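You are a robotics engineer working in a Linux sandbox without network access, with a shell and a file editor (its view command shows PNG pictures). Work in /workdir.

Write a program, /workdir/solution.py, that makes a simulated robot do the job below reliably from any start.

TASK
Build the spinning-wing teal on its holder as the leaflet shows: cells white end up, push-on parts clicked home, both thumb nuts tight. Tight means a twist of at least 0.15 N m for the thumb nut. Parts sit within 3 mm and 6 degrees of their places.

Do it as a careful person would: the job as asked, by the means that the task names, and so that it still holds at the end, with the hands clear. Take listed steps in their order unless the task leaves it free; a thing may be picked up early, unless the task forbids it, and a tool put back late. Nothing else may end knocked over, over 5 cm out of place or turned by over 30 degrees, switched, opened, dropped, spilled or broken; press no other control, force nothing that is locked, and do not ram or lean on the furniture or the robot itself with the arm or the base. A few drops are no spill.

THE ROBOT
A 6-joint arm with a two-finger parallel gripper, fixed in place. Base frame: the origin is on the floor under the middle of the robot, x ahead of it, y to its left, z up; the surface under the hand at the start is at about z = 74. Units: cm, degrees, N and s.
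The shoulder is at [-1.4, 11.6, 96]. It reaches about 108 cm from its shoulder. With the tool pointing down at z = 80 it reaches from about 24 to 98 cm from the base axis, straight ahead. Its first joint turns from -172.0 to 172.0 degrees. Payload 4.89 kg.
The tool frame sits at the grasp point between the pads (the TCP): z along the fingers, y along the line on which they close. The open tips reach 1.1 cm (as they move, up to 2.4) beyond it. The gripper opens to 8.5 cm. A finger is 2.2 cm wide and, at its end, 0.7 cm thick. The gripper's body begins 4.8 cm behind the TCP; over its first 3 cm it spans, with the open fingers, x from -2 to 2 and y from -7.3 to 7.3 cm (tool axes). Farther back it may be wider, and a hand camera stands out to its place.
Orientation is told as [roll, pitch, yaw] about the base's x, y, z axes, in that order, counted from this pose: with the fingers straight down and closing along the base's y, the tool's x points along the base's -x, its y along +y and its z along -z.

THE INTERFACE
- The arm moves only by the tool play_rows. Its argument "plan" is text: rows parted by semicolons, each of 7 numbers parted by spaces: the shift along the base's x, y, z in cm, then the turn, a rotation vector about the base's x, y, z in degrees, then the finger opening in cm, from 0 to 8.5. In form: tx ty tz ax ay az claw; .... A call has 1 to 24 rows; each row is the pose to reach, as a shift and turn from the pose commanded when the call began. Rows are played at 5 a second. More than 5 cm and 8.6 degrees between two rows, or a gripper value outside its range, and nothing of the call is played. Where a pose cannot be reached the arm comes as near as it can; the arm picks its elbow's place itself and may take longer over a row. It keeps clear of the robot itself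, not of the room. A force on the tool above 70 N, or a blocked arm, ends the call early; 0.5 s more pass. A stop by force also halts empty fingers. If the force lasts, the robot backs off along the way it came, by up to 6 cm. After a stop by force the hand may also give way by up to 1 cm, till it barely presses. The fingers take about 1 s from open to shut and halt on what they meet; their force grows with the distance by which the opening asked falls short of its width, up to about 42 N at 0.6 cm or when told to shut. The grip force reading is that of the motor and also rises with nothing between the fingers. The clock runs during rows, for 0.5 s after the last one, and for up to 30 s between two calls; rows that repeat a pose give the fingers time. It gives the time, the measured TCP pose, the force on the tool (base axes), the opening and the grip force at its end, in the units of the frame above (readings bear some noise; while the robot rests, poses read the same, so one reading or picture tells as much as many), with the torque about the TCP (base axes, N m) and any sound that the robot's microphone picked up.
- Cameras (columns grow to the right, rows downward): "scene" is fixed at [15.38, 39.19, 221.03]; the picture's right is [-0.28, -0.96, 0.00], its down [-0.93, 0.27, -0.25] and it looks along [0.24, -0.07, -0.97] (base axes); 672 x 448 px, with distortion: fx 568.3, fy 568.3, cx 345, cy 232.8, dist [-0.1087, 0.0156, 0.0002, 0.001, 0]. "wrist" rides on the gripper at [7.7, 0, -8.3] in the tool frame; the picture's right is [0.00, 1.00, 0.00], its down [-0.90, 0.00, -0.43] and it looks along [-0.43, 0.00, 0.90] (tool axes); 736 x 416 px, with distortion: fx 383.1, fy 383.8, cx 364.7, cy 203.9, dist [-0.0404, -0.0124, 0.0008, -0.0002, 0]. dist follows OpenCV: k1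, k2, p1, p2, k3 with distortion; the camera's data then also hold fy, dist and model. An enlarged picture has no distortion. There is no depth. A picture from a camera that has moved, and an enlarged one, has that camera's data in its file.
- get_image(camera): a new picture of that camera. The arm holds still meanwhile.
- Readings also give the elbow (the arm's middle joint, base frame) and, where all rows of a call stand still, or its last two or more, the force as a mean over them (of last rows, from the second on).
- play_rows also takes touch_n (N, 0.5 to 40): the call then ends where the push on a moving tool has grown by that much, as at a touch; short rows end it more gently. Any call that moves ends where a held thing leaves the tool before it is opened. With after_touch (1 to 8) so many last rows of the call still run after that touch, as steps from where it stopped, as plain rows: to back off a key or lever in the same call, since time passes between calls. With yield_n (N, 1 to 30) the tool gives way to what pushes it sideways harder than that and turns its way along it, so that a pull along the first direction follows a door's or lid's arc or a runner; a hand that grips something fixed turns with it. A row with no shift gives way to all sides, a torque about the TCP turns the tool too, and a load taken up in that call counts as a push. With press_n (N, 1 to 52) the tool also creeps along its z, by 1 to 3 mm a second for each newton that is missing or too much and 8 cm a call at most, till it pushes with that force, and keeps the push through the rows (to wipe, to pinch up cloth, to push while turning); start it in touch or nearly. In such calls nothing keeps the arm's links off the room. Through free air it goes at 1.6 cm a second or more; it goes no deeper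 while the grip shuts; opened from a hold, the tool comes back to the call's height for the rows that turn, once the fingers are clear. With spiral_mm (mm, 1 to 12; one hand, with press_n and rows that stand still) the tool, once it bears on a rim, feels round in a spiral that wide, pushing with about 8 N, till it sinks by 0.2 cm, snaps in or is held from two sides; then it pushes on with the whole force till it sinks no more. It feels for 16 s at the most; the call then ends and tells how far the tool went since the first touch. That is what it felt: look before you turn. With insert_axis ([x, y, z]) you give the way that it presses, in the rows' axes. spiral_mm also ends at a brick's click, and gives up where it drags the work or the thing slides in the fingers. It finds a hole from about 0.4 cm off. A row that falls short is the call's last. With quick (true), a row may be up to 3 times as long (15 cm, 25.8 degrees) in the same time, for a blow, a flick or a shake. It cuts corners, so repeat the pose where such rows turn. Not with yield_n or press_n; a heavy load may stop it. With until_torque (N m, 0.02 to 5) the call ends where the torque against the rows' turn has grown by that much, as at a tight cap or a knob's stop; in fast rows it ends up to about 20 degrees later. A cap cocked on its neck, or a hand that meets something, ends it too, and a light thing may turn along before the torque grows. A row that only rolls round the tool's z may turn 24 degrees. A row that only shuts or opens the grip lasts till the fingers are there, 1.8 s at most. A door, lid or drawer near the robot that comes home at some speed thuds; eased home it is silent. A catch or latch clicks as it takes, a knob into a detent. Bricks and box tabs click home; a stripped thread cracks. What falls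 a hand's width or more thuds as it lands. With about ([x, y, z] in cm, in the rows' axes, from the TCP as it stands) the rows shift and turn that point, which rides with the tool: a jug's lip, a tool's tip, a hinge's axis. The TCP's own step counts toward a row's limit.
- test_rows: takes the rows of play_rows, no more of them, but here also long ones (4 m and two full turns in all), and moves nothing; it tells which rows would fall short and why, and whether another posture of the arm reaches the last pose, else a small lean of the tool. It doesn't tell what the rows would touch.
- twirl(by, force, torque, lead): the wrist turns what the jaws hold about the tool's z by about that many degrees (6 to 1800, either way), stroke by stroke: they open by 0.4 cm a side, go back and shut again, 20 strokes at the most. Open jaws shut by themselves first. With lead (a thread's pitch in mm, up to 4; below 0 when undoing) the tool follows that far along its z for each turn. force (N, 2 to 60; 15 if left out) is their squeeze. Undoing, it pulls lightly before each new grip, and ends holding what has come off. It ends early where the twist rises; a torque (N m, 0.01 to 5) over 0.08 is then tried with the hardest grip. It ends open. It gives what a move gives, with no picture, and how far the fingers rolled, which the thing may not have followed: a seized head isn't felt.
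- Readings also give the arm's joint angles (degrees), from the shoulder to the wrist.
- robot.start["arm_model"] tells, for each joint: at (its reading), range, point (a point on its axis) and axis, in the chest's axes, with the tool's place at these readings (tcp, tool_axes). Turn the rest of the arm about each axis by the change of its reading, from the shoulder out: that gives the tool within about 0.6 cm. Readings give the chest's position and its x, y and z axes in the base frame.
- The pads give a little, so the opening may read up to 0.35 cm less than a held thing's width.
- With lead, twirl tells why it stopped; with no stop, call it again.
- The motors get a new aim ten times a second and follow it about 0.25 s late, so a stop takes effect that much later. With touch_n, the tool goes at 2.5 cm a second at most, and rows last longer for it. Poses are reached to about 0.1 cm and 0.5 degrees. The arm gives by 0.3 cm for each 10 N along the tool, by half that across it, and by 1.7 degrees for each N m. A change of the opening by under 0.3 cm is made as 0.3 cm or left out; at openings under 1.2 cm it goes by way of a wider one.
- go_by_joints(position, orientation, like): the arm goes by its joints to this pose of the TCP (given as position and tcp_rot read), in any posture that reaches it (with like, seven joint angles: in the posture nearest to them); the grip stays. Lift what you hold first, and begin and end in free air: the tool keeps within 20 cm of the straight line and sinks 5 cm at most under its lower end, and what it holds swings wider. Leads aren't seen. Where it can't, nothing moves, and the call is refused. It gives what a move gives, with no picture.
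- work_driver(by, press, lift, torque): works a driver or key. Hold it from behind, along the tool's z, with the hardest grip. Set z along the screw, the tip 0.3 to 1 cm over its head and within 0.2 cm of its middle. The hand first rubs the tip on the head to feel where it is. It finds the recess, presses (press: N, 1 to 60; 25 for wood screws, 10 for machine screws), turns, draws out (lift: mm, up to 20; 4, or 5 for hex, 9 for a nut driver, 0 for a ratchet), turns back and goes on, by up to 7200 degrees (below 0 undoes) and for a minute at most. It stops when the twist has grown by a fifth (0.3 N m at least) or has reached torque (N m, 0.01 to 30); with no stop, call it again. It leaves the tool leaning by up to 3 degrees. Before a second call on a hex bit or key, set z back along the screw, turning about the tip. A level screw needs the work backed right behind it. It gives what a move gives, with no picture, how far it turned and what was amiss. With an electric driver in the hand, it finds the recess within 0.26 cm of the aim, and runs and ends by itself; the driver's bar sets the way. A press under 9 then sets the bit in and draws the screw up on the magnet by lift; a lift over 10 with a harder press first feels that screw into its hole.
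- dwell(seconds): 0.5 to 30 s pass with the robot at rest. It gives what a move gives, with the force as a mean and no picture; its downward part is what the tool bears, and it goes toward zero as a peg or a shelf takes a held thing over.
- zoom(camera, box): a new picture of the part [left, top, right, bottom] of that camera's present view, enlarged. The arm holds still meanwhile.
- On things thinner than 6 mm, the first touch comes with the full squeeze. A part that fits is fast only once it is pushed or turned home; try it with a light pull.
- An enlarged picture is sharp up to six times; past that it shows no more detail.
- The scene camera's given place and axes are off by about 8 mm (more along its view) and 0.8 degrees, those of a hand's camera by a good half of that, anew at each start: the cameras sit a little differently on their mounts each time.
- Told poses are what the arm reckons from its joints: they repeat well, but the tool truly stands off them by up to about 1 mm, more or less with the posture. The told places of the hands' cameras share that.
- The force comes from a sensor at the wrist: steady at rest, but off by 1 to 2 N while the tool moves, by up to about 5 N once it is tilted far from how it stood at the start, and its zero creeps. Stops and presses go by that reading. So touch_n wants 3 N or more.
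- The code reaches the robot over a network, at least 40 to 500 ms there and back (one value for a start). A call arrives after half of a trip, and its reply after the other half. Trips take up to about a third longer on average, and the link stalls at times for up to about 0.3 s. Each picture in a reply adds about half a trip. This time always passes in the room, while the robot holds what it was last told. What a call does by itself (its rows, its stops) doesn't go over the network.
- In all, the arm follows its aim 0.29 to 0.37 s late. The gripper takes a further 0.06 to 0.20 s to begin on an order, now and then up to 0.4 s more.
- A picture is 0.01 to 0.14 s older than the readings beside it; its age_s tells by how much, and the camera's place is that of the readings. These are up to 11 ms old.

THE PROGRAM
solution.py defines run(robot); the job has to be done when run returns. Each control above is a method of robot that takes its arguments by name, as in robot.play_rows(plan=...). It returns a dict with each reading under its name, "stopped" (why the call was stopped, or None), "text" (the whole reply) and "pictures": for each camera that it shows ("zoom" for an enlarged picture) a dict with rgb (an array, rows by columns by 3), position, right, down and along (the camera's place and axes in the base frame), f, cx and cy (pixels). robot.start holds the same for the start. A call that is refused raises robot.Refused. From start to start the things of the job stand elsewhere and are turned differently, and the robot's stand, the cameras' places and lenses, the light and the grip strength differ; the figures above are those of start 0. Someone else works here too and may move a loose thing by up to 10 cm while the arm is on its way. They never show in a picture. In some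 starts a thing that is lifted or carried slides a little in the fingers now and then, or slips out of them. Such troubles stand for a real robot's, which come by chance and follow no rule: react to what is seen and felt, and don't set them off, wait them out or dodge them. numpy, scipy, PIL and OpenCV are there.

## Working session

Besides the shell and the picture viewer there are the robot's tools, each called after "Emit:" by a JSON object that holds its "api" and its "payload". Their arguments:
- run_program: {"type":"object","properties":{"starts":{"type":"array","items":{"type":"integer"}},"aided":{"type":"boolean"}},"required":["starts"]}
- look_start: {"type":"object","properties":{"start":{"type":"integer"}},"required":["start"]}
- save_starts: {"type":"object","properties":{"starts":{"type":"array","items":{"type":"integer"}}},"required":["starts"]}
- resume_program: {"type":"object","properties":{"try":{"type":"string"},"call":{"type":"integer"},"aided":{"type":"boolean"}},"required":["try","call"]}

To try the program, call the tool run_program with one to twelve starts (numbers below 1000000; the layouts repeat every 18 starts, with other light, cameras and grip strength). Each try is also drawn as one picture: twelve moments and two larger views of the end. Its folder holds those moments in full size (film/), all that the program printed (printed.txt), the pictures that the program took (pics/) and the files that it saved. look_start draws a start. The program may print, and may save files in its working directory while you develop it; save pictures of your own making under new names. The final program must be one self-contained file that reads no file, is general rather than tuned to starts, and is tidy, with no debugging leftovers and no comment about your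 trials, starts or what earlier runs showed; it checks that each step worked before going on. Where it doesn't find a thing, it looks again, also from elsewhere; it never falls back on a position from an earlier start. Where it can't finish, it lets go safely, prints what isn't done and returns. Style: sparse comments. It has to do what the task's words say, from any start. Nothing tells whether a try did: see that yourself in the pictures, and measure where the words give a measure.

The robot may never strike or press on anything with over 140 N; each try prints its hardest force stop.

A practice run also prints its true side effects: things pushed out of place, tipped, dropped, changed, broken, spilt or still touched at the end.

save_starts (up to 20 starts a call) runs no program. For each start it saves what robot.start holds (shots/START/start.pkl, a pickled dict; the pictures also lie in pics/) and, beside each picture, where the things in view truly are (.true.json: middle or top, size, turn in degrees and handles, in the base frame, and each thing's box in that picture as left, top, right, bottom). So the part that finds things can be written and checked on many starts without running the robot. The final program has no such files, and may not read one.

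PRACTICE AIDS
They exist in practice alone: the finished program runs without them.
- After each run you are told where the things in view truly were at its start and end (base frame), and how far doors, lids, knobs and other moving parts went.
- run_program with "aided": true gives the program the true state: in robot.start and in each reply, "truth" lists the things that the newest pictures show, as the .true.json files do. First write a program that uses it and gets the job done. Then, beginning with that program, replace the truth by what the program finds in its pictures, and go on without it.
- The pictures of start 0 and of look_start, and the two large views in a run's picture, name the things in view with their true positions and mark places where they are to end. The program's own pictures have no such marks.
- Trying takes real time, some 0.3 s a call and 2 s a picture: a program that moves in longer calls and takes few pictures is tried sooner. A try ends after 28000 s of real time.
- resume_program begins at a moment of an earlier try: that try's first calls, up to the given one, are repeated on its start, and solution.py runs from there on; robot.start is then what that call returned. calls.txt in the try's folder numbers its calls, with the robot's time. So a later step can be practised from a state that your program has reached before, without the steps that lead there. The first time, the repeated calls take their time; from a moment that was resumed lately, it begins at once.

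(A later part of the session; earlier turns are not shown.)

```bash
cd /workdir; cat dev/arm.py dev/plan.py
```

```text
from parts import *

DOWN = turn('y', 180)
MOUNT = shift(7.7, 0, -8.3) @ turn('y', -25.5) @ turn('z', 90)
WRIST_LIMIT = 171.0


def between(A, B, t):
    T = twist(np.r_[0, 0, 0, np.radians(rotvec(B @ inv(A))) * t]) @ A
    T[:3, 3] = A[:3, 3] + t * (B[:3, 3] - A[:3, 3])
    return T


def apart(A, B):
    return np.linalg.norm(A[:3, 3] - B[:3, 3]), np.linalg.norm(rotvec(B @ inv(A)))


def raised(T, dz):
    return shift(0, 0, dz) @ T


class Arm:
    def __init__(self, robot):
        self.robot, start = robot, robot.start
        model = start['arm_model']
        point, axis = np.array(model['point']), np.array(model['axis'])
        self.base = point[0] @ np.array(start['chest axes']) + start['chest position']
        flat = point - np.outer(point @ axis[1], axis[1])
        self.stretch = np.linalg.norm(flat[3] - flat[1]) + np.linalg.norm(flat[4] - flat[3])
        self.offset = (point[6] - point[0]) @ axis[1]
        self.elbow_link = abs((point[6] - point[5]) @ axis[5])
        self.length = (np.array(model['tcp']) - point[5]) @ axis[6]
        self.mount, self.biases, self.clicks, self.holding = MOUNT.copy(), [], 0, 0.0
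        self.read(start)
        self.aim, self.claw = self.pose.copy(), min(8.5, self.gap)
        self.lens = start['pictures']['wrist']

    def read(self, reply):
        self.reply = reply
        self.pose = shift(*reply['position'])
        self.pose[:3, :3] = Rotation.from_euler('xyz', reply['tcp_rot'], degrees=True).as_matrix() @ DOWN[:3, :3]
        self.gap, self.force = reply['finger_gap'], np.array(reply['contact_force'])
        self.torque = np.array(reply['ft_torque'])
        self.clicks += sum(str(reply.get('heard')).count(sound) for sound in ('snap', 'click'))
        return reply

    def wrist(self, p, z):
        """For the tool at p, pointing along z: the wrist's centre and the axis of the arm's plane."""
        centre = p - self.length * z
        x, y = centre[:2] - self.base[:2]
        a = np.arctan2(y, x) - np.arcsin(min(1.0, self.offset / np.hypot(x, y)))
        return centre, np.array([-np.sin(a), np.cos(a), 0])

    def posture(self, T):
        """The span from shoulder to wrist, the last joint's angle and the forearm's end."""
        z, y = T[:3, 2], T[:3, 1]
        centre, normal = self.wrist(T[:3, 3], z)
        end = centre + self.elbow_link * unit(np.cross(normal, z)) - self.offset * normal
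        roll = np.degrees(np.arctan2(np.cross(normal, y) @ z, normal @ y))
        return np.linalg.norm(end - self.base), roll, end

    def reaches(self, T):
        span, roll, end = self.posture(T)
        outward = (end - self.base)[:2] @ (T[:2, 3] - self.base[:2]) > 0
        return outward and 15.0 < span < self.stretch - 0.8 and abs(roll) < WRIST_LIMIT

    def rolled(self, p, z, roll):
        normal = self.wrist(p, z)[1]
        y = turn(z, roll)[:3, :3] @ unit(normal - (normal @ z) * z)
        T = shift(*p)
        T[:3, :3] = np.column_stack([np.cross(y, z), y, z])
        return T

    def drawn_in(self, T):
        """T, moved towards the base until it is well within reach."""
        for _ in range(40):
            extra = self.posture(T)[0] - (self.stretch - 0.8)
            if extra <= 0:
                break
            T = shift(*-max(extra, 0.1) * unit(T[:2, 3] - self.base[:2])) @ T
        return T

    def play(self, poses, claws=None, **options):
        """Plays the poses as rows; True if they all ran."""
        claws = [self.claw] * len(poses) if claws is None else claws
        while poses:
            n = min(24, len(poses))
            turns = [rotvec(T @ inv(self.aim)) for T in poses[:n]]
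            n = next((i for i, v in enumerate(turns) if np.linalg.norm(v) > 170), n)
            rows = [(*(T[:3, 3] - self.aim[:3, 3]), *v, c) for T, v, c in zip(poses[:n], turns, claws)]
            self.read(self.robot.play_rows(plan=';'.join(' '.join(f'{x:.4f}' for x in r) for r in rows), **options))
            self.claw, self.aim = claws[n - 1], poses[n - 1].copy()
            poses, claws = poses[n:], claws[n:]
            short = self.reply['stopped'] or apart(self.aim, self.pose)[0] > 2.0
            if short or 'press_n' in options:
                self.sync()
            if self.gap < self.holding - 0.55:
                raise Slipped()
            if short:
                return False
        return True

    def sync(self):
        """Takes the measured pose for the commanded one, which a stop or a press leaves unknown."""
        self.aim = self.pose.copy()

    def steps(self, A, B, step, angle=7.0):
        d, a = apart(A, B)
        n = max(1, int(np.ceil(max(d / step, a / angle))))
        return [between(A, B, (i + 1) / n) for i in range(n)]

    def line(self, T, step=2.0, rest=1, **options):
        return self.play(self.steps(self.aim, T, step) + [T] * rest, **options)

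    def roll(self, angle, wait=0, **options):
        turns = np.linspace(0, angle, int(abs(angle) / 20.5) + 2)[1:]
        return self.play([self.aim] * wait + [self.aim @ turn('z', a) for a in turns], **options)

    def route(self, T, height):
        """Up, round the base with the last joint kept in its range, and down to T."""
        A, B = (self.drawn_in(raised(E, max(0.0, height - E[2, 3]))) for E in (self.aim, T))
        ra, rb = A[:3, 3] - self.base, B[:3, 3] - self.base
        a, b = (np.array([np.hypot(*r[:2]), heading(r), r[2], self.posture(E)[1], *E[:3, 2]]) for r, E in ((ra, A), (rb, B)))
        n = int(max(apart(A, B)[0] / 3, abs(b[3] - a[3]) / 6, apart(A, B)[1] / 6)) + 1
        path = [self.aim, A]
        for v in np.linspace(a, b, n + 1)[1:]:
            p = self.base + apply(turn('z', v[1]), [v[0], 0, v[2]])
            path.append(self.drawn_in(self.rolled(p, unit(v[4:]), v[3])))
        return path + [T]

    def follow(self, path, claw=None, step=4.0):
        if claw is not None:
            self.claw = claw
        poses = [E for A, B in zip(path, path[1:]) if max(apart(A, B)) > 1e-3 for E in self.steps(A, B, step, 8.3)]
        if not self.play(poses + [path[-1]] * 2):
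            raise Trouble('the arm was stopped on its way: ' + str(self.reply['stopped']))

    def jaws(self, claw):
        self.play([self.aim] * 3, [float(np.clip(claw, 0, 8.5))] * 3)

    def look(self, points=None, most=4.0):
        """A picture from the hand's camera, enlarged round these points."""
        size = np.array(self.lens['rgb'].shape[1::-1], float)
        low, high = np.zeros(2), size
        if points is not None:
            Q = apply(inv(self.pose @ self.mount), points)
            uv = self.lens['f'] * Q[:, :2] / np.maximum(Q[:, 2:], 1.0) + [self.lens['cx'], self.lens['cy']]
            uv = np.clip(uv, 0, size)
            span = size * np.clip(((np.ptp(uv, axis=0) + 24) / size).max(), 1 / most, 1)
            low = np.clip((uv.min(0) + uv.max(0) - span) / 2, 0, size - span)
            high = low + span
        pic = self.robot.zoom(camera='wrist', box=[int(round(x)) for x in (*low, *high)])['pictures']['zoom']
        told = shift(*pic['position'])
        told[:3, :3] = Rotation.from_matrix(np.column_stack([pic['right'], pic['down'], pic['along']])).as_matrix()
        tool = told @ inv(MOUNT)
        if len(self.biases) < 10:
            self.biases.append(tool[:3, 3] - self.pose[:3, 3])
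        tool[:3, 3] -= np.median(self.biases, axis=0)
        return View(pic, tool, self.mount, [(hand_shape(self.gap), tool)])

    def facing(self, target, distance, yaw, lean):
        """The tool pose that puts the camera this far from target, its view leaning from the vertical."""
        T = turn('z', yaw) @ turn('y', 25.5 - lean) @ DOWN
        camera = T @ MOUNT
        T[:3, 3] = np.asarray(target) - distance * camera[:3, 2] - camera[:3, 3]
        return T
from arm import *
from kinds import *

BODY = body_shape()


def hand_hits(tool, gap, others, margin):
    fingers = hand_shape(round(gap, 1))
    return (lowest(BODY, tool) < TABLE + 0.6 or collides(fingers, tool, others, margin)
            or collides(BODY, tool, others, margin + 0.4))


def tilt(T):
    """How far the tool leans from straight down."""
    return np.degrees(np.arccos(np.clip(-T[2, 2], -1, 1)))


def above_table(T, width):
    return T[2, 2] < -0.55 and lowest(hand_shape(round(width, 1)), T) > TABLE + 0.12


def backed(T, distance):
    return T @ shift(0, 0, -distance)


class Planner:
    """Chooses grips, and places to set a part down where it has to be taken anew.

    others are the things in the way now, and planned are those that will be when the part is taken again."""

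    def __init__(self, arm, others, planned=()):
        self.arm, self.others = arm, others
        self.later = Planner(arm, others + planned) if planned else self

    def near_enough(self, pose, grip):
        T = pose @ grip.tool
        return above_table(T, grip.width) and all(self.arm.reaches(E) for E in (T, raised(T, 2), backed(T, 5)))

    def clear(self, kind, pose, grip, margin=0.25):
        T, gap = pose @ grip.tool, grip.width + 2 * grip.room
        return (not any(hand_hits(backed(T, d), gap, self.others, margin) for d in (0, 2.5, 5))
                and not hand_hits(T, gap, [(kind.shape, pose)], -0.05))

    def effort(self, pose, grip):
        T = pose @ grip.tool
        return grip.cost + tilt(T) ** 2 / 40 + abs(self.arm.posture(T)[1]) / 12 + 12 * max(0.0, -T[2, 0])

    def ranked(self, kind, pose, grips):
        """Ways to take the part, best first, as its pose (one of those that are alike) and the grip."""
        ways = [(pose @ S, g) for S in kind.alike for g in grips if (pose[2] @ S @ g.tool)[2] < -0.55]
        return sorted((w for w in ways if self.near_enough(*w)), key=lambda w: self.effort(*w))

    def direct(self, kind, pose, grips):
        """A way to take the part with one of these grips, or None."""
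        ways = self.ranked(kind, pose, grips)
        return next((w for margin in (0.7, 0.2) for w in ways if self.clear(kind, *w, margin)), None)

    def regrasp(self, kind, pose, grips, spots, detour=True):
        """A way to take the part and a pose to leave it in that is nearer to allowing one of these grips, or None."""
        now = max((pose @ S)[2, 2] for S in kind.alike)
        ways = self.ranked(kind, pose, kind.grips)
        clear = lru_cache(None)(lambda i: self.clear(kind, *ways[i]))
        better = sorted((r for r in kind.rests if not r[2, 3] and r[2, 2] > min(now + 0.3, 0.9)), key=lambda r: -r[2, 2])
        for rest in better + [None] * detour:
            laid = [resting(kind.shape, shift(*-p[:3, 3]) @ p if rest is None else rest) for p, _ in ways]
            costs = [(self.effort(p, g) + tilt(L @ g.tool) ** 2 / 40, i) for i, ((p, g), L) in enumerate(zip(ways, laid))
                     if above_table(L @ g.tool, g.width)]
            for i in islice((i for _, i in sorted(costs) if clear(i)), 6):
                for new in islice(self.later.places(kind, laid[i], ways[i][1], spots), 40):
                    if (self.later.regrasp(kind, new, grips, spots, False) if rest is None
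                            else rest[2, 2] < 0.9 or self.later.direct(kind, new, grips)):
                        return *ways[i], new
        return None

    def way(self, kind, pose, grips, spots):
        """The next move towards one of these grips: the part's pose, a grip, and where to set it down, if anywhere."""
        way = self.direct(kind, pose, grips) if self.later is self else None
        return (*way, None) if way else self.regrasp(kind, pose, grips, spots)

    def places(self, kind, rest, grip, spots):
        for x, y in spots:
            poses = [shift(x, y) @ turn('z', yaw) @ rest for yaw in range(0, 360, 15)]
            for pose in sorted((p for p in poses if self.near_enough(p, grip)), key=lambda p: self.effort(p, grip)):
                if not collides(kind.shape, pose, self.others, 1.0) and self.clear(kind, pose, grip, 0.7):
                    yield pose
```

```bash
cd /workdir; cat dev/bench.py
```

```text
from plan import *
from devlog import note  # dev

LEAFLET = leaflet_shape()
SURVEY = [(48, -14), (70, -12), (68, 20), (46, 20), (46, 58), (66, 56)]
WIDER = [(36, -24), (60, -34), (82, 2), (78, 38), (58, 72), (36, 70), (34, 38), (34, 4)]


def around(shape, pose, margin):
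    P = apply(pose, shape.vertices)
    return np.vstack([P + margin * d for d in np.vstack([np.eye(3), -np.eye(3)])])


class Part:
    def __init__(self, name, kind, seat):
        self.name, self.kind, self.shape, self.seat = name, KINDS[kind], KINDS[kind].shape, seat
        self.pose, self.last, self.inspected, self.built = None, None, False, False


class Bench:
    """Knows where things lie, and finds, takes and sets down parts."""

    def __init__(self, arm, parts):
        self.arm, self.parts, self.holder = arm, parts, Part('holder', 'holder', None)
        self.leaflet, self.held, self.grasp, self.grip, self.bare = None, None, None, None, []

    def others(self, *without):
        known = [(p.shape, p.pose) for p in (self.holder, *self.parts)
                 if p.pose is not None and p is not self.held and p not in without]
        return known + [(LEAFLET, self.leaflet)] * (self.leaflet is not None)

    def look(self, points=None, *without):
        view = self.arm.look(points)
        view.blockers += self.others(*without)
        if self.held:
            view.blockers.append((self.held.shape, view.tool @ self.grasp))
        return view

    def blocked(self, path, gap, margin):
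        others = self.others()
        return any(hand_hits(T, gap, others, margin)
                   or self.held and collides(self.held.shape, T @ self.grasp, others, margin) for T in path)

    def travel(self, T, claw=None):
        """Goes to T: straight if that is near and free, else over the top of everything on the way."""
        arm = self.arm
        gap = arm.gap if claw is None else claw
        distance, angle = apart(arm.aim, T)
        if distance < 9 and angle < 20 and not self.blocked(arm.steps(arm.aim, T, 1.0), max(gap, arm.gap), 0.3):
            return arm.follow([arm.aim, T], claw, 2.0)
        hanging = [lowest(hand_shape(0.0), E) - E[2, 3] for E in (arm.aim, T)]
        hanging += [lowest(self.held.shape, E @ self.grasp) - E[2, 3] for E in (arm.aim, T) if self.held]
        tallest = max([3.0] + [np.ptp(p.shape.vertices[:, 2]) for p in self.parts if not p.built and p is not self.held])
        height = TABLE + tallest + 1.5 - min(hanging) if self.leaflet is not None else 106.0
        while height < 114 and self.blocked(arm.route(T, height)[1:-1], gap, 1.2):
            height += 2
        arm.follow(arm.route(T, height), claw)

    def overlook(self, target, distance, lean, yaw=0):
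        T = self.arm.drawn_in(self.arm.facing(target, distance, yaw, lean))
        while self.blocked([T], 8.5, 2.0):
            T = self.arm.drawn_in(raised(T, 2))
        self.travel(T, 8.5)

    def wide_view(self, x, y, distance=46):
        self.overlook((x, y, TABLE), distance, 8 if x < 50 else 20)
        return self.arm.look()

    def colours(self, views, middle=None):
        if middle is None:
            middle = (62, 20) if self.holder.pose is None else self.holder.pose[:2, 3] - (3, 0)
        out = [Colours(v, middle) for v in views]
        for c in out:
            for shape, pose in self.others():
                c.cover(shape, pose)
        return out

    def spot(self, parts, views, passes=(True, False)):
        """Looks for these parts in the views, first as they usually lie, then in any way; True if all were found."""
        colours = self.colours(views)
        for usual in passes:
            for part in sorted((p for p in parts if p.pose is None), key=lambda p: list(KINDS).index(p.kind.name)):
                score, pose = search(part.kind, colours, part.kind.usual if usual else part.kind.rests)
                note('spot', part.name, score, pose)  # dev
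                if score > (0.62 if usual else 0.52):
                    part.pose, part.inspected = pose, False
                    for c in colours:
                        c.cover(part.shape, pose)
        return all(p.pose is not None for p in parts)

    def survey(self):
        """Finds the holder, the leaflet and all loose parts, and notes where the table is bare."""
        loose = [p for p in self.parts if not p.built and p is not self.held]
        views = [self.wide_view(*at) for at in SURVEY[::1 if self.arm.pose[1, 3] < 20 else -1]]
        spare = iter(WIDER)

        def find(parts):
            while not self.spot(parts, views):
                more = [self.wide_view(*at) for at in islice(spare, 4)]
                if not more:
                    return False
                views.extend(more)
            return True

        for part in loose:
            part.pose = None
        if self.holder.pose is None:
            if not find([self.holder]):
                raise Trouble('the holder was not found')
            self.leaflet = find_leaflet(self.colours(views), self.holder.pose)[1]
            self.calibrate()
            for view in views:
                view.mount = self.arm.mount
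            self.leaflet = None
            self.leaflet = find_leaflet(self.colours(views), self.holder.pose)[1]
        find(loose)
        grid = np.stack(np.meshgrid(np.arange(30, 76, 2.0), np.arange(-20, 62, 2.0), TABLE), -1).reshape(-1, 3)
        P = grid[:, None] + np.vstack([ring(0, 0, 0, r, 12) for r in (0.5, 3, 5.5)])
        colours = [Colours(v, self.holder.pose[:2, 3]) for v in views]
        self.bare = grid[(np.max([c.view.at(c['table'], P) for c in colours], axis=0) > 0.4).mean(1) > 0.93, :2]

    def calibrate(self):
        """Finds how the camera sits on the hand, from the finger pads and the holder seen from four sides."""
        arm, holder, views = self.arm, self.holder, []
        for yaw, lean in ((0, 2), (-75, 25), (85, 25), (0, 28)):
            self.overlook(apply(holder.pose, (0, 0, 2)), 26, lean, yaw)
            views.append(arm.look())
        pads = Item(views[0].blockers[0][0], shift(), [0.005] * 6, True)
        items, slack = [Item(holder.shape, holder.pose, (2, 2, 0.1, 0.15, 0.15, 5)), pads], (0.6, 0.6, 0.8, 0.7, 0.7, 0.7)
        poses, scores, arm.mount = adjust(items, views, (1.2, 1.0, 0.8) + ROUGH + FINE, slack)
        note('calib', np.array(scores), inv(MOUNT) @ arm.mount, poses[0])  # dev
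        holder.pose = poses[0]

    def locate(self, part):
        """Measures where a loose part lies from where the hand is now; False if it is not there."""
        shape, pose = part.shape, part.pose
        view = self.look(around(shape, pose, 1.0), part)
        turns = not (part.kind.round and abs(pose[2, 2]) > 0.9)
        pose = scan(shape, pose, view, (0.9, 0.9, 0, 0, 0, 8 * turns))
        slack = FLAT if part.inspected else part.kind.slack
        pose, score = fit(shape, pose, [view], (*slack[:5], 10 if turns else 0.1))
        note('locate', part.name, score, inv(part.pose) @ pose, view=view, items=[(shape, pose)])  # dev
        part.pose = pose if score > 0.45 else None
        return part.pose is not None

    def inspect(self, part):
        """Tells from close by and from two sides how a part lies; False if it is not there."""
        middle, views = apply(part.pose, part.shape.middle), []
        for yaw in (0, 80 * np.sign(middle[1] - self.holder.pose[1, 3])):
            self.overlook(middle, 18 + 1.5 * part.shape.radius, 28, yaw)
            views.append(self.look(ring(*middle, part.shape.radius + 3), part))
        part.pose = None
        score, pose = search(part.kind, self.colours(views, middle[:2]), part.kind.rests, True)
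        for view in views:  # dev
            note('inspect', part.name, score, pose, view=view, items=[(part.shape, pose)] * (pose is not None))  # dev
        if score > 0.5:
            part.pose, part.inspected = pose, True
        return part.pose is not None

    def refind(self, part):
        for distance in (34, 46) if part.last is not None else ():
            if self.spot([part], [self.wide_view(*part.last[:2], distance)], [False]) and self.inspect(part):
                return
        self.survey()
        if part.pose is None or not self.inspect(part):
            raise Trouble(f'the {part.name} was not found')

    def move(self, part, grips, planned=()):
        """Tries the next move towards one of these grips; True if it ends with the part held so."""
        if part.pose is None:
            self.refind(part)
        part.last = apply(part.pose, part.shape.middle)
        way = Planner(self.arm, self.others(part), planned).way(part.kind, part.pose, grips, self.spots(part.last))
        if way is None:
            raise Trouble(f'there is no way to take the {part.name}')
        part.pose, grip, new = way
        if self.pick(part, grip) and new is not None:
            self.put_down(new)
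        return self.held is part

    def take(self, part, grips):
        """Ends with the part in one of these grips, setting it down and taking it anew where that is needed."""
        if not any(self.move(part, grips) for _ in range(12)):
            raise Trouble(f'the {part.name} could not be taken')

    def spots(self, near):
        """Places on the bare table to set a part down, the handiest first."""
        spots = np.vstack([near[:2], self.bare])
        out = np.linalg.norm(spots - self.arm.base[:2], axis=1)
        cost = np.linalg.norm(spots - near[:2], axis=1) + 3 * np.maximum(0, abs(out - 52) - 10)
        return spots[np.argsort(cost)][:60]

    def pick(self, part, grip):
        arm, opening, expected = self.arm, min(8.5, grip.width + 2 * grip.room), part.pose
        T = part.pose @ grip.tool
        self.travel(next(E for E in (backed(T, d) for d in (8, 6.5, 5)) if arm.reaches(E)), opening)
        if not self.locate(part):
            return False
        distance, angle = apart(expected @ grip.tool, part.pose @ grip.tool)
        if distance > 0.8 or angle > 8:
            return False
        T = part.pose @ grip.tool
        low = raised(T, max(0.0, TABLE + 0.18 - lowest(hand_shape(round(grip.width, 1)), T)))
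        arm.line(backed(low, 4), 1.5, rest=0)
        if not arm.line(low, 0.5, touch_n=6):
            arm.line(backed(arm.pose, 5), 1.0)
            return False
        arm.jaws(grip.width - 0.8)
        note('pick', part.name, arm.gap - grip.width, inv(T) @ arm.pose, arm.force)  # dev
        if not -0.45 < arm.gap - grip.width < 0.25:
            arm.jaws(opening)
            arm.line(backed(arm.aim, 5), 1.0)
            return False
        off = (inv(arm.pose) @ T)[:3, 3] * [1, 0, 1]
        self.held, self.grip, self.grasp, arm.holding = part, grip, shift(*off) @ inv(grip.tool), grip.width
        part.inspected = False
        arm.line(raised(arm.aim, 2), 0.7, rest=0)
        return True

    def let_go(self, away=5.0):
        part, arm = self.held, self.arm
        part.pose, self.held, arm.holding = arm.pose @ self.grasp, None, 0.0
        arm.jaws(self.grip.width + 2 * self.grip.room)
        arm.line(backed(arm.aim, away), 1.0)
        arm.sync()

    def lose(self):
        """Notes that the held part has slipped out, and backs away from it."""
        part, arm = self.held, self.arm
        part.last = apply(arm.pose @ self.grasp, part.shape.middle)
        part.pose, self.held, arm.holding = None, None, 0.0
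        arm.line(raised(arm.aim, 5), 1.0)

    def see_held(self, view):
        """Measures how the held part sits in the fingers; False if it has slid far or does not look right."""
        shape, play, middle = self.held.shape, self.held.kind.play, shift(*self.held.shape.middle)
        grasp, score = fit(shape, self.grasp, [view], play, (0.3,) + FINE, True)
        starts = self.grasp, scan(shape, self.grasp, view, (0.9, 0, 0.9, 0, 20, 0), True)
        free = np.maximum(play, (0.5, 0, 0.5, 2, 6, 2))
        slid, better = max((fit(shape, s, [view], free, (0.3,) + FINE, True) for s in starts), key=lambda f: f[1])
        c = shift(*apply(self.grasp, shape.middle))  # dev
        note('held', self.held.name, score, inv(c) @ grasp @ inv(self.grasp) @ c, 'free', better, inv(c) @ slid @ inv(self.grasp) @ c, view=view, items=[(shape, view.tool @ (slid if better > score + 0.06 else grasp))])  # dev
        if better > score + (-0.02 if apart(self.grasp @ middle, grasp @ middle)[0] > 0.12 else 0.06):
            grasp, score = slid, better
        if score > 0.5:
            self.grasp = grasp
            view.blockers[-1] = (shape, view.tool @ grasp)
        distance, angle = apart(self.grasp @ middle, inv(self.grip.tool) @ middle)
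        return score > 0.5 and distance < 0.6 and angle < 10

    def set_aside(self):
        """Sets the held part down on the bare table, the way up that it is."""
        kind, pose = self.held.kind, self.arm.pose @ self.grasp
        pose, rest = max(((pose @ S, r) for S in kind.alike for r in kind.rests if not r[2, 3]), key=lambda t: t[0][2, :3] @ t[1][2, :3])
        grip = self.grip._replace(tool=inv(pose) @ self.arm.pose)
        new = next(Planner(self.arm, self.others()).places(kind, resting(kind.shape, rest), grip, self.spots(pose[:3, 3])), None)
        if new is None:
            raise Trouble(f'there is no room to set the {self.held.name} down')
        self.grip, self.grasp = grip, inv(grip.tool)
        self.put_down(new)

    def put_down(self, pose):
        arm, part = self.arm, self.held
        self.travel(raised(pose, 2.0) @ inv(self.grasp))
        self.see_held(self.look(around(part.shape, arm.pose @ self.grasp, 0.7)))
        arm.line(raised(pose, 0.6) @ inv(self.grasp), 0.7)
        arm.line(raised(arm.aim, -1.4), 0.12, touch_n=4)
        note('down', part.name, inv(pose) @ arm.pose @ self.grasp, arm.force)  # dev
        self.let_go()
        part.last = apply(part.pose, part.shape.middle)
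        self.inspect(part)
```

```bash
cd /workdir; cat dev/job.py dev/devlog.py dev/n.sh dev/om.py dev/ed.py dev/data.py
```

```text
from bench import *
from devlog import note, checkpoint  # dev

STEPS = [
    ('belly shell', 'belly', shift()),
    ('wing motor', 'motor', shift(1.4, 0, 1.4)),
    ('receiver', 'receiver', shift(-2.03, 0, 1.4)),
    ('front cell', 'cell', shift(-4.8, 0, 1.4)),
    ('rear cell', 'cell', shift(-7, 0, 1.4)),
    ('battery bridge', 'bridge', shift(-5.9, 0, 4.8)),
    ('tail', 'tail', shift(-10, 0, 3.05)),
    ('back shell', 'back', shift(0, 0, 4)),
    ('front thumb nut', 'nut', shift(6.6, 0, 7.6)),
    ('rear thumb nut', 'nut', shift(-10, 0, 6.4)),
    ('head', 'head', shift(10.39, 0, 5.8)),
    ('right wing', 'wing', shift(1.4, -6.19, 4.01) @ turn('z', 90)),
    ('left wing', 'wing', shift(1.4, 6.19, 4.01) @ turn('z', -90)),
]

# How a part goes in: the part that it is aimed by, how far from its seat it first meets its place and how far
# a light touch leaves it, whether it clicks, and where the finger tips can press on it, at what opening.
Joint = namedtuple('Joint', 'mark entry stand clicks top gap', defaults=[None, 0.0])
JOINTS = {
    'belly': Joint(None, 0.96, 0.3, True, (1.4, 0, 2.25), 2.9),
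    'motor': Joint('belly', 0.85, 0.3, True, (0, 0, 4.4)),
    'receiver': Joint('belly', 1.2, 0.3, True, (0, 0, 4.6)),
    'cell': Joint('belly', 1.6, 0.0, False, (0, 0, 3.43)),
    'bridge': Joint('belly', 0.85, 0.2, True, (0, 0, 1.11)),
    'tail': Joint('belly', 4.64, 0.65, False, (-2.2, 0, 0.9)),
    'back': Joint(None, 4.87, 0.0, False, (-0.3, 0, 6.2)),
    'nut': Joint('belly', 1.3, 0.56, False, (0, 0, 1.51)),
    'head': Joint('back', 1.34, 0.3, True, (0.6, 0, 5.27)),
    'wing': Joint('motor', 1.5, 0.3, True),
}
TIGHT = 0.15


def way_in(part, seat):
    return seat[:3, 0] if part.kind.name == 'wing' else -seat[:3, 2]


class Job(Bench):
    def __init__(self, robot):
        super().__init__(Arm(robot), [Part(*step) for step in STEPS])
        self.duck = None

    def grips_for(self, part):
        """The grips in which the part can be put in its place, with the camera over the beak or the blade."""
        seat, planner = self.duck @ part.seat, Planner(self.arm, [])
        side = -1 if part.kind.name == 'wing' else 1
        return [g for g in part.kind.final_grips if planner.near_enough(seat, g) and side * g.tool[0, 0] > 0]

    def clear_site(self):
        """Moves aside the parts that the growing teal would put out of reach."""
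        for n, part in enumerate(self.parts):
            planned = [(p.shape, self.duck @ p.seat) for p in self.parts[:n] if not p.built]
            while planned and not part.built and part.pose is not None:
                later = Planner(self.arm, self.others(*self.parts[:n + 1]) + planned)
                if (not collides(part.shape, part.pose, planned, 1.0)
                        and later.way(part.kind, part.pose, self.grips_for(part), self.spots(part.pose[:3, 3]))):
                    break
                note('clear', part.name)  # dev
                self.move(part, self.grips_for(part), planned)

    def seat_of(self, part, view):
        """The part's seat, measured from what is already built."""
        mark = next((p for p in self.parts if p.kind.name == JOINTS[part.kind.name].mark), None)
        if mark:
            pose, score = fit(mark.shape, self.duck @ mark.seat, [view], (0.1, 0.1, 0.03, 0.1, 0.1, 0.3), FINE[1:])
            note('mark', score, inv(self.duck @ mark.seat) @ pose, view=view, items=[(mark.shape, pose), (part.shape, view.tool @ self.grasp)])  # dev
            if score > 0.4:
                return pose @ inv(mark.seat) @ part.seat
        return self.duck @ part.seat

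    def left(self, seat):
        """How far the held part is from its seat, along the way it goes in."""
        return (seat[:3, 3] - (self.arm.pose @ self.grasp)[:3, 3]) @ way_in(self.held, seat)

    def aside(self, seat):
        """How far the held part is off the line on which it goes in."""
        off = seat[:3, 3] - (self.arm.pose @ self.grasp)[:3, 3]
        return np.linalg.norm(np.cross(off, way_in(self.held, seat)))

    def align(self, part):
        """Brings the held part just before its seat, and tells where that is; None if it needs a new grip."""
        arm, entry = self.arm, JOINTS[part.kind.name].entry

        def before(distance):
            return shift(*-distance * way_in(part, seat)) @ seat @ inv(self.grasp)

        seat = self.duck @ part.seat
        self.travel(before(entry + 1.5))
        arm.sync()
        view = self.look(np.vstack([around(part.shape, arm.pose @ self.grasp, 0.7), around(part.shape, seat, 2.0)]))
        if not self.see_held(view):
            return None
        seat = self.seat_of(part, view)
        arm.line(before(entry + 0.5), 0.5)
        return seat

    def push(self, way, distance, force):
        """Moves along way till the push has grown to force; the arm's own give is allowed for."""
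        self.arm.line(shift(*(distance + 0.04 * force + 0.1) * way) @ self.arm.pose, 0.25 if force < 8 else 0.12, touch_n=force)

    def enter(self, part):
        """Guides the held part in as far as a light push takes it, and tells where its seat is; None if it won't go."""
        arm, joint = self.arm, JOINTS[part.kind.name]
        for _ in range(2):
            seat = self.align(part)
            if seat is None:
                break
            way, start = way_in(part, seat), arm.aim
            self.push(way, self.left(seat), 5)
            note('touch', inv(seat) @ arm.pose @ self.grasp, arm.force, arm.reply.get('heard'))  # dev
            if self.left(seat) > joint.stand + 0.25:
                arm.play([arm.aim] * 3, press_n=15, spiral_mm=4, insert_axis=[float(k) for k in way])
                note('spiral', inv(seat) @ arm.pose @ self.grasp, arm.force, arm.reply.get('heard'), arm.reply['stopped'])  # dev
            if self.left(seat) < joint.stand + 0.25 and self.aside(seat) < 0.55:
                return seat
            arm.line(shift(*((start - arm.aim)[:3, 3] @ way - 1) * way) @ arm.aim, 0.4)
        return None

    def press(self, part, force):
        """Presses on the part with the finger tips, and tells how far above its seat it stands then."""
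        arm, joint = self.arm, JOINTS[part.kind.name]
        T = part.pose @ shift(*joint.top) @ turn('x', 180) @ shift(0, 0, -tip_reach(joint.gap))
        self.travel(backed(T, joint.entry + 2.5))
        arm.jaws(joint.gap)
        self.push(-UP, joint.entry + 2.5, 5)
        self.push(-UP, max(0.0, arm.pose[2, 3] - T[2, 3]), force)
        height = arm.pose[2, 3] - T[2, 3]
        note('press', inv(T) @ arm.pose, arm.force, arm.reply.get('heard'))  # dev
        arm.line(backed(T, 4), 1.0)
        arm.sync()
        return height

    def insert(self, part):
        """Puts the held part in its place, pushes it home and lets go, or else sets it down for a new try."""
        arm, joint = self.arm, JOINTS[part.kind.name]
        arm.clicks = 0
        seat = self.enter(part)
        if seat is None:
            return self.set_aside()
        for force in (24, 32) * joint.clicks:
            self.push(way_in(part, seat), max(0.0, self.left(seat)), force)
            note('push', force, inv(seat) @ arm.pose @ self.grasp, arm.force, arm.reply.get('heard'))  # dev
            arm.line(arm.pose, 0.3, rest=0)
            if arm.clicks:
                break
        home = self.left(seat) < 0.15 and (arm.clicks or not joint.clicks)
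        self.let_go()
        part.pose, part.last = seat, seat[:3, 3]
        if not self.is_there(part):
            part.pose = None
            return
        if part.kind.name == 'nut':
            self.run_down(part)
            home = self.tighten(part)
        elif not home and joint.top:
            home = abs(self.press(part, 34 if joint.clicks else 10)) < 0.15
        if not home:
            raise Trouble(f'the {part.name} is not home')
        part.built = True

    def is_there(self, part):
        pose = raised(part.pose, JOINTS['nut'].stand * (part.kind.name == 'nut'))
        view = self.look(around(part.shape, pose, 1.0), part)
        seen, score = fit(part.shape, pose, [view], (0.1, 0.1, 0.2, 1, 1, 1), (0.3,) + FINE)
        note('placed', part.name, score, inv(pose) @ seen, view=view, items=[(part.shape, seen)])  # dev
        return score > 0.3

    def run_down(self, nut):
        """Spins the nut down its stud with the shut finger tips on its top: the shell leaves no room to turn a grip."""
        arm, joint = self.arm, JOINTS['nut']
        top = apply(nut.pose, joint.top) + tip_reach(0) * UP
        height, stalls = joint.stand + 0.2, 0
        arm.jaws(0)
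        for _ in range(16):
            arm.line(arm.rolled(top + (height + 0.4) * UP, -UP, arm.posture(arm.aim)[1]), 1.0, rest=0)
            arm.roll(-160 - arm.posture(arm.aim)[1])
            self.push(-UP, 0.6, 4)
            before = arm.pose[2, 3] - top[2]
            for _ in range(2):
                arm.roll(160, 2, press_n=8 + 4 * stalls)
            arm.line(raised(arm.aim, 0.8), 0.4, rest=2)
            arm.sync()
            note('spun', before, arm.pose[2, 3] - top[2])  # dev
            if height - before < 0.04:
                stalls += 1
                if before < 0.12 or stalls > 3:
                    break
            height = before
        arm.line(raised(arm.aim, 3), 1.5, rest=0)
        arm.roll(-arm.posture(arm.aim)[1])

    def tighten(self, nut):
        """Turns the nut in short strokes, gripped off the pads' middle to clear the shell; True once it is tight."""
        arm, aside = self.arm, 0.5 * np.sign(nut.seat[0, 3])

        def at(angle, height=0.5):
            return nut.pose @ turn('z', -angle) @ shift(aside, 0, height + tip_reach(2.4)) @ turn('x', 180)

        arm.follow([arm.aim, at(-20, 3.0)], 3.0)
        arm.sync()
        arm.line(at(-20), 0.3, touch_n=6)
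        for torque in np.linspace(2 * TIGHT, 1.2 * TIGHT, 14):
            arm.jaws(1.6)
            arm.play([at(a) for a in np.linspace(-20, 20, 21)[1:]], until_torque=torque)
            tight = 'torque' in str(arm.reply['stopped']) and apart(arm.pose, at(-20))[1] < 10
            note('tight', torque, inv(nut.pose) @ arm.pose @ turn('x', 180), arm.torque[2], arm.reply.get('heard'), arm.reply['stopped'])  # dev
            arm.jaws(3.0)
            if tight:
                break
            arm.sync()
            arm.line(at(-20), rest=2)
        arm.line(raised(arm.aim, 5), 1.0)
        arm.sync()
        return tight

    def build(self, upto=99):
        if self.duck is None:
            self.survey()
            self.duck = self.holder.pose @ shift(2.2, 0, 4)
            checkpoint(self, 'survey')  # dev
        for part in self.parts[:upto]:
            for _ in range(6):
                if part.built:
                    break
                try:
                    if part is self.parts[0]:
                        self.clear_site()
                    checkpoint(self, part.name)  # dev
                    if self.held is not part:
                        self.take(part, self.grips_for(part))
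                    checkpoint(self, part.name + ' held')  # dev
                    self.insert(part)
                except Slipped:
                    note('SLIPPED', self.held.name, self.arm.pose, self.arm.reply['stopped'], self.arm.reply.get('heard'))  # dev
                    self.lose()
            if not part.built:
                raise Trouble(f'the {part.name} could not be put in its place')
        checkpoint(self, 'end')  # dev
import pickle, os, numpy as np, cv2, traceback
from scipy.spatial.transform import Rotation
L=None
SKIP=('text','pictures','truth','elbow','chest position','chest axes',"joints allow a turn about the tool's z of",'joint angles')
class Logged:
    def __init__(s, robot, n=0):
        s._r=robot; s.Refused=robot.Refused; s.start=robot.start; s.n=n; s.texts={}; s._f=open('log.txt','w'); s.notes=open('notes.txt','w'); s.k=0
    def __getattr__(s,name):
        def f(**k):
            r=getattr(s._r,name)(**k); s.n+=1; s.texts[s.n]=r.get('text')
            a={x:(y if x!='plan' else '%d rows last %s'%(y.count(';')+1,' '.join('%g'%round(float(v),2) for v in y.split(';')[-1].split()))) for x,y in k.items()}
            extra={x:y for x,y in r.items() if x not in SKIP and 'times;' not in x and y is not None}
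            print(s.n,name,*[f'{x}={y}' for x,y in a.items()],'->',' '.join(f'{x[:8]}={y}' for x,y in extra.items()),file=s._f,flush=True)
            return r
        return f
def show(x):
    if isinstance(x,np.ndarray) and x.shape==(4,4):
        return '<%s|%s>'%(' '.join('%.2f'%v for v in x[:3,3]),' '.join('%.1f'%v for v in Rotation.from_matrix(x[:3,:3]).as_rotvec(degrees=True)))
    if isinstance(x,np.ndarray): return '['+' '.join('%.2f'%v for v in x.ravel())+']'
    if isinstance(x,(float,np.floating)): return '%.2f'%x
    return str(x)[:90]
def note(*a,view=None,items=()):
    t=' '.join(map(show,a))
    if L is None: print(t); return
    if view is not None:
        L.k+=1; t+=' #%d'%L.k
        im=(255*(view.rgb[:,:,::-1]/255.)**0.75).astype(np.uint8).copy()
        for sh,T in items:
            for p in view.outline(sh,T,0.1)[1]: im[int(round(p[1])),int(round(p[0]))]=(255,0,255)
        cv2.putText(im,'%d %s %s'%(L.k,a[0],show(a[1])),(4,16),0,0.55,(0,255,255),1); cv2.imwrite('o%d.jpg'%L.k,im,[1,93])
        from kinds import KINDS
        names={id(k.shape):n for n,k in KINDS.items()}
        pickle.dump(dict(rgb=view.rgb,f=view.f,cx=view.centre[0],cy=view.centre[1],tool=view.tool,mount=view.mount,gap=L.job.arm.gap,
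            blockers=[(names[id(s)],T) for s,T in view.blockers if id(s) in names],items=[(names.get(id(s)),T) for s,T in items]),open('v%d.pkl'%L.k,'wb'))
    print(L.n,t,file=L.notes,flush=True); print('#',t,file=L._f,flush=True)
def checkpoint(job,name):
    if L is None: return
    arm={k:v for k,v in job.arm.__dict__.items() if k not in('robot','reply')}
    P=lambda p:{k:v for k,v in p.__dict__.items() if k not in('kind','shape','seat')}
    rest={k:v for k,v in job.__dict__.items() if k not in('arm','parts','holder','held')}
    pickle.dump(dict(arm=arm,parts=[P(p) for p in job.parts],holder=P(job.holder),held=job.parts.index(job.held) if job.held else None,rest=rest,n=L.n),open('cp%d.pkl'%L.n,'wb'))
    print(L.n,'== CP',name,file=L.notes,flush=True)
def session(robot,Job,go):
    """runs go(job); a start that is a resumed one loads /workdir/dev/resume.txt's checkpoint"""
    global L
    resumed=robot.start['time_s']>0.5
    if resumed:
        cp=pickle.load(open(open('/workdir/dev/resume.txt').read().strip(),'rb')); L=Logged(robot,cp['n'])
        L.start=pickle.load(open('/workdir/shots/0/start.pkl','rb')); job=Job(L)
        job.arm.__dict__.update(cp['arm']); job.__dict__.update(cp['rest']); job.holder.__dict__.update(cp['holder']); job.arm.reply=robot.start
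        for p,d in zip(job.parts,cp['parts']): p.__dict__.update({k:v for k,v in d.items() if k!='name'})
        job.held=None if cp['held'] is None else job.parts[cp['held']]
    else: L=Logged(robot); job=Job(L)
    L.job=job
    try: go(job)
    except Exception as e:
        note('EXC',repr(e)); print(traceback.format_exc()[-700:])
    finally: pickle.dump(L.texts,open('texts.pkl','wb'))
d=$(ls -d /workdir/runs/* | tail -1); echo $d $(date +%T); grep -v ' spot ' $d/notes.txt | sed 's/(\[\], \[\])//' | cut -c1-${1:-200}
import sys,cv2
sys.path.insert(0,'/workdir/dev')
from mont import mont
d=sys.argv[1]; idx=eval(sys.argv[2]); sc=float(sys.argv[3]) if len(sys.argv)>3 else 1
mont([cv2.imread(f'/workdir/runs/{d}/o{i}.jpg') for i in idx],int(round(2/sc)) if len(idx)>1 else 1,'/workdir/pics/m.png',sc)
def edit(f,*pairs):
    f='/workdir/dev/'+f; s=open(f).read()
    for a,b in zip(pairs[::2],pairs[1::2]):
        assert a in s,(f,a)
        s=s.replace(a,b)
    open(f,'w').write(s)
def between(f,a,b,new):
    f='/workdir/dev/'+f; s=open(f).read(); i=s.index(a); j=s.index(b,i) if b else len(s)
    open(f,'w').write(s[:i]+new+s[j:])
import sys; sys.path.insert(0,'/workdir/dev')
import pickle,json,glob
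from arm import *
from mont import mont,bright
def start_view(i):
    s=pickle.load(open(f'/workdir/shots/{i}/start.pkl','rb')); p=s['pictures']['wrist']
    K=np.array([[p['f'],0,p['cx']],[0,p.get('fy',p['f']),p['cy']],[0,0,1]]); K2=K.copy(); K2[1,1]=p['f']
    rgb=cv2.undistort(p['rgb'],K,np.array(p['dist']),None,K2)
    C=shift(*p['position']); C[:3,:3]=Rotation.from_matrix(np.column_stack([p['right'],p['down'],p['along']])).as_matrix()
    tool=C@inv(MOUNT)
    return View(dict(rgb=rgb,f=p['f'],cx=p['cx'],cy=p['cy']),tool,MOUNT,[(hand_shape(8.5),tool)])
def survey(f):
    return [View(v,v['tool'],MOUNT,[(hand_shape(v['gap']),v['tool'])]) for v in pickle.load(open(f,'rb'))]
def truth(i):
    out=[]
    for c in ('scene','wrist'):
        for t in json.load(open(f'/workdir/shots/{i%18}/pics/000_{c}.true.json'))['things']:
            if not any(t['name']==u['name'] and t.get('centre')==u.get('centre') for u in out): out.append(t)
    return out
def old_views(f,idx):
    import learn
    M0=learn.mountf(dict(mx=-0.482,my=0.035,mz=0.27,ma=0.586,mb=0.03,mc=-0.15)); V=pickle.load(open(f,'rb')); out=[]
    for i in idx:
        t=learn.tool_of(V[i],'cam'); out.append(View(V[i],t,M0,[(hand_shape(V[i]['gap']),t)]))
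    return out
def draw(v,items,up=1,step=0.12):
    im=bright(v.rgb[:,:,::-1],0.75).copy()
    if up>1: im=cv2.resize(im,None,fx=up,fy=up,interpolation=cv2.INTER_CUBIC)
    for sh,T in items:
        for p in v.outline(sh,T,step)[1]:
            q=np.round((p+0.5)*up-0.5).astype(int); im[q[1],q[0]]=(255,0,255)
    return im
def saved(run,k):
    from kinds import KINDS
    d=pickle.load(open(f'/workdir/runs/{run}/v{k}.pkl','rb'))
    v=View(d,d['tool'],d['mount'],[(hand_shape(d['gap']),d['tool'])]+[(KINDS[n].shape,T) for n,T in d['blockers']])
    return v,[(KINDS[n].shape if n else None,T) for n,T in d['items']]
```

```bash
cd /workdir; cat /tmp/a.py | head -60; cat runs/025_start0/notes.txt | cut -c1-170; cat runs/024_start0/notes.txt | grep -i 'head' | cut -c1-150; cat solution.py
```

```text
import sys; sys.path.insert(0,'/workdir/dev')
from data import *; from kinds import *; from devlog import show
H=KINDS['head'].shape; ims=[]
for k in (3,4,5,6):
    v,it=saved('025_start0',k); T=it[0][1]
    im=draw(v,[],2); W,d,way,w,clear,width=measure(v,H,T,0.05); uv=v.project(W)
    for q,dd,c in zip(uv,d,clear):
        cv2.circle(im,tuple(int(x) for x in np.round((q+0.5)*2-0.5)),1,(255,0,0) if c<0.5 else (0,255,0) if abs(dd)<0.6*width else (255,0,255),-1)
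    c=uv.mean(0).astype(int)*2; y0=int(np.clip(c[1]-300,0,832-600)); ims.append(im[y0:y0+600,c[0]-300:c[0]+300]); print(width,w.sum())
cv2.imwrite('/workdir/pics/m.png',np.vstack([np.hstack(ims[:2]),np.hstack(ims[2:])]))
194 == CP head
196 locate head 0.91 <0.05 -0.17 -0.13|-0.6 0.0 1.3> #1
199 pick head 0.01 <0.09 0.04 -0.11|0.1 -0.1 0.2> [-1.00 0.60 4.50]
202 held head 0.91 <0.03 -0.09 0.02|-0.5 -0.8 -0.3> free 0.91 <0.03 -0.09 0.03|-0.4 -0.7 -0.3> #2
204 down head <0.01 -0.07 -0.01|-0.1 0.0 -0.1> [-2.30 -1.80 0.10]
210 inspect head 0.90 <57.47 2.60 74.06|-0.5 -0.1 104.6> #3
210 inspect head 0.90 <57.47 2.60 74.06|-0.5 -0.1 104.6> #4
212 locate head 0.62 <-0.00 0.03 0.02|0.0 -0.0 -0.3> #5
215 pick head -0.02 <-0.06 0.04 -0.04|-0.0 0.2 0.1> [-1.40 -0.30 -0.10]
216 == CP head held
218 held head 0.56 <0.08 0.05 -0.02|0.7 2.3 -0.5> free 0.60 <0.12 0.06 -0.13|-0.6 4.4 -0.8> #6
218 mark 0.76 <-0.00 -0.01 -0.00|-0.0 -0.0 -0.0> #7
220 touch <0.05 0.06 1.31|-0.2 -0.4 -0.0> [-2.20 0.00 -0.50] None
221 spiral <0.07 -0.00 0.40|-0.2 0.0 -0.1> [-0.90 0.10 0.80] None stopped in row 3: it sank and bears again, or is held from two sides; the commanded pose i
222 push 24 <0.02 -0.04 0.03|-0.3 0.0 -0.1> [-1.20 0.40 0.70] snap
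226 placed head 0.58 <-0.01 -0.01 0.07|-0.1 -0.1 -0.7> #8
226 == CP right wing
228 locate right wing 0.90 <0.05 0.03 -0.04|0.0 0.0 0.1> #9
231 pick right wing 0.00 <0.08 -0.05 0.01|-0.1 -0.3 -0.3> [-0.90 0.40 -0.30]
232 == CP right wing held
235 held right wing 0.83 <0.02 0.00 0.04|0.1 0.6 0.1> free 0.83 <0.01 0.00 0.06|0.1 0.5 0.1> #10
235 mark 0.91 <0.04 0.02 0.01|-0.0 0.0 0.0> #11
237 touch <-1.48 -0.02 0.06|0.3 -0.1 -0.1> [-1.80 1.50 -1.20] None
238 spiral <0.14 0.01 0.13|0.3 2.0 -0.2> [-1.30 3.60 -2.20] snap, pop stopped in row 3: it sank and bears again, or is held from two sides; the commanded pose i
239 push 24 <0.17 -0.00 0.30|0.5 3.4 -0.1> [-1.30 2.20 -0.40] None
243 placed right wing 0.94 <0.06 -0.08 -0.08|0.2 -0.2 -0.0> #12
243 == CP left wing
246 locate left wing 0.89 <0.03 0.08 -0.05|-0.0 0.0 0.1> #13
249 pick left wing 0.00 <-0.05 0.05 0.06|0.1 -0.1 -0.0> [-1.20 0.00 -0.50]
250 == CP left wing held
252 held left wing 0.85 <-0.03 -0.02 0.04|-0.2 0.4 -0.1> free 0.83 <-0.03 -0.02 0.06|-0.3 0.2 -0.2> #14
252 mark 0.73 <0.06 -0.14 0.02|0.0 0.0 -0.0> #15
254 touch <-0.10 -0.01 0.02|0.1 0.5 0.1> [-1.90 -1.40 -1.30] snap
255 push 24 <-0.06 -0.01 0.09|0.1 1.1 0.1> [-2.10 -2.50 0.00] None
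259 placed left wing 0.89 <-0.08 -0.02 -0.01|0.5 -0.1 -0.1> #16
259 == CP end
406 == CP head
408 locate head 0.90 <0.04 -0.15 -0.13|-0.3 -0.1 1.7> #11
411 pick head 0.01 <0.07 -0.03 -0.12|0.3 -0.3 0.0> [0.70 -0.60 4.90]
414 held head 0.31 <0.12 -0.05 -0.00|-0.0 2.6 0.1> free 0.47 <-0.01 -0.06 0.24|0.6 -15.8 -0.8> #12
416 down head <0.07 -0.01 0.22|-0.1 -0.0 0.0> [-2.00 -1.40 0.40]
420 locate head 0.43 <1.52 0.36 0.12|0.0 1.1 9.2> #13
422 spot head 0.57 <56.46 4.73 73.90|4.0 1.5 128.4>
424 spot head 0.63 <56.72 4.71 74.01|-1.6 -0.7 127.3>
424 inspect head <56.72 4.71 74.01|-1.6 -0.7 127.3> #14
426 locate head 0.59 <0.03 0.22 -0.17|1.1 -2.2 -8.3> #15
428 locate head 0.59 <0.06 0.13 -0.14|1.6 -1.7 -2.2> #16
431 pick head -0.12 <-0.01 0.04 -0.11|0.4 0.1 0.1> [-1.40 0.30 0.20]
434 held head 0.54 <-0.08 0.10 -0.04|0.5 -8.1 0.4> free 0.51 <0.20 0.04 -0.40|0.2 -1.5 0.1> #17
436 down head <-0.03 -0.05 -0.00|0.2 0.2 -0.3> [-1.60 0.80 1.00]
440 locate head 0.60 <0.34 -0.12 0.03|1.7 0.3 0.4> #18
443 pick head -0.12 <0.01 0.00 -0.02|-0.0 0.5 -0.4> [-1.50 0.10 -0.10]
444 == CP head held
446 held head 0.35 <-0.18 0.02 -0.02|-0.0 -0.1 0.4> free 0.47 <0.28 0.03 -0.33|0.1 -2.2 0.2> #19
461 placed head 0.07 <0.05 0.04 -0.08|-0.1 0.0 -0.1> #21
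import sys; sys.path.insert(0,'/workdir/dev')
from job import *
import devlog
def go(j):
    a=j.arm; part=j.parts[11]; m=j.parts[1]
    for tgt,p,views in ((apply(part.pose,(-2,0,0)),part,((0,55),(-60,55),(-100,50),(90,10),(60,50))),
                        (apply(m.pose,(0,-5.5,2.6)),m,((-90,55),(-45,55),(-120,45),(0,20))),(apply(m.pose,(0,5.5,2.6)),m,((90,55),(45,55),(0,20)))):
        for yaw,lean in views:
            j.overlook(tgt,22,lean,yaw); v=j.look(ring(*tgt,5),p); note('v',p.name,view=v,items=[(p.shape,p.pose)])
def run(robot): devlog.session(robot,Job,go)
```

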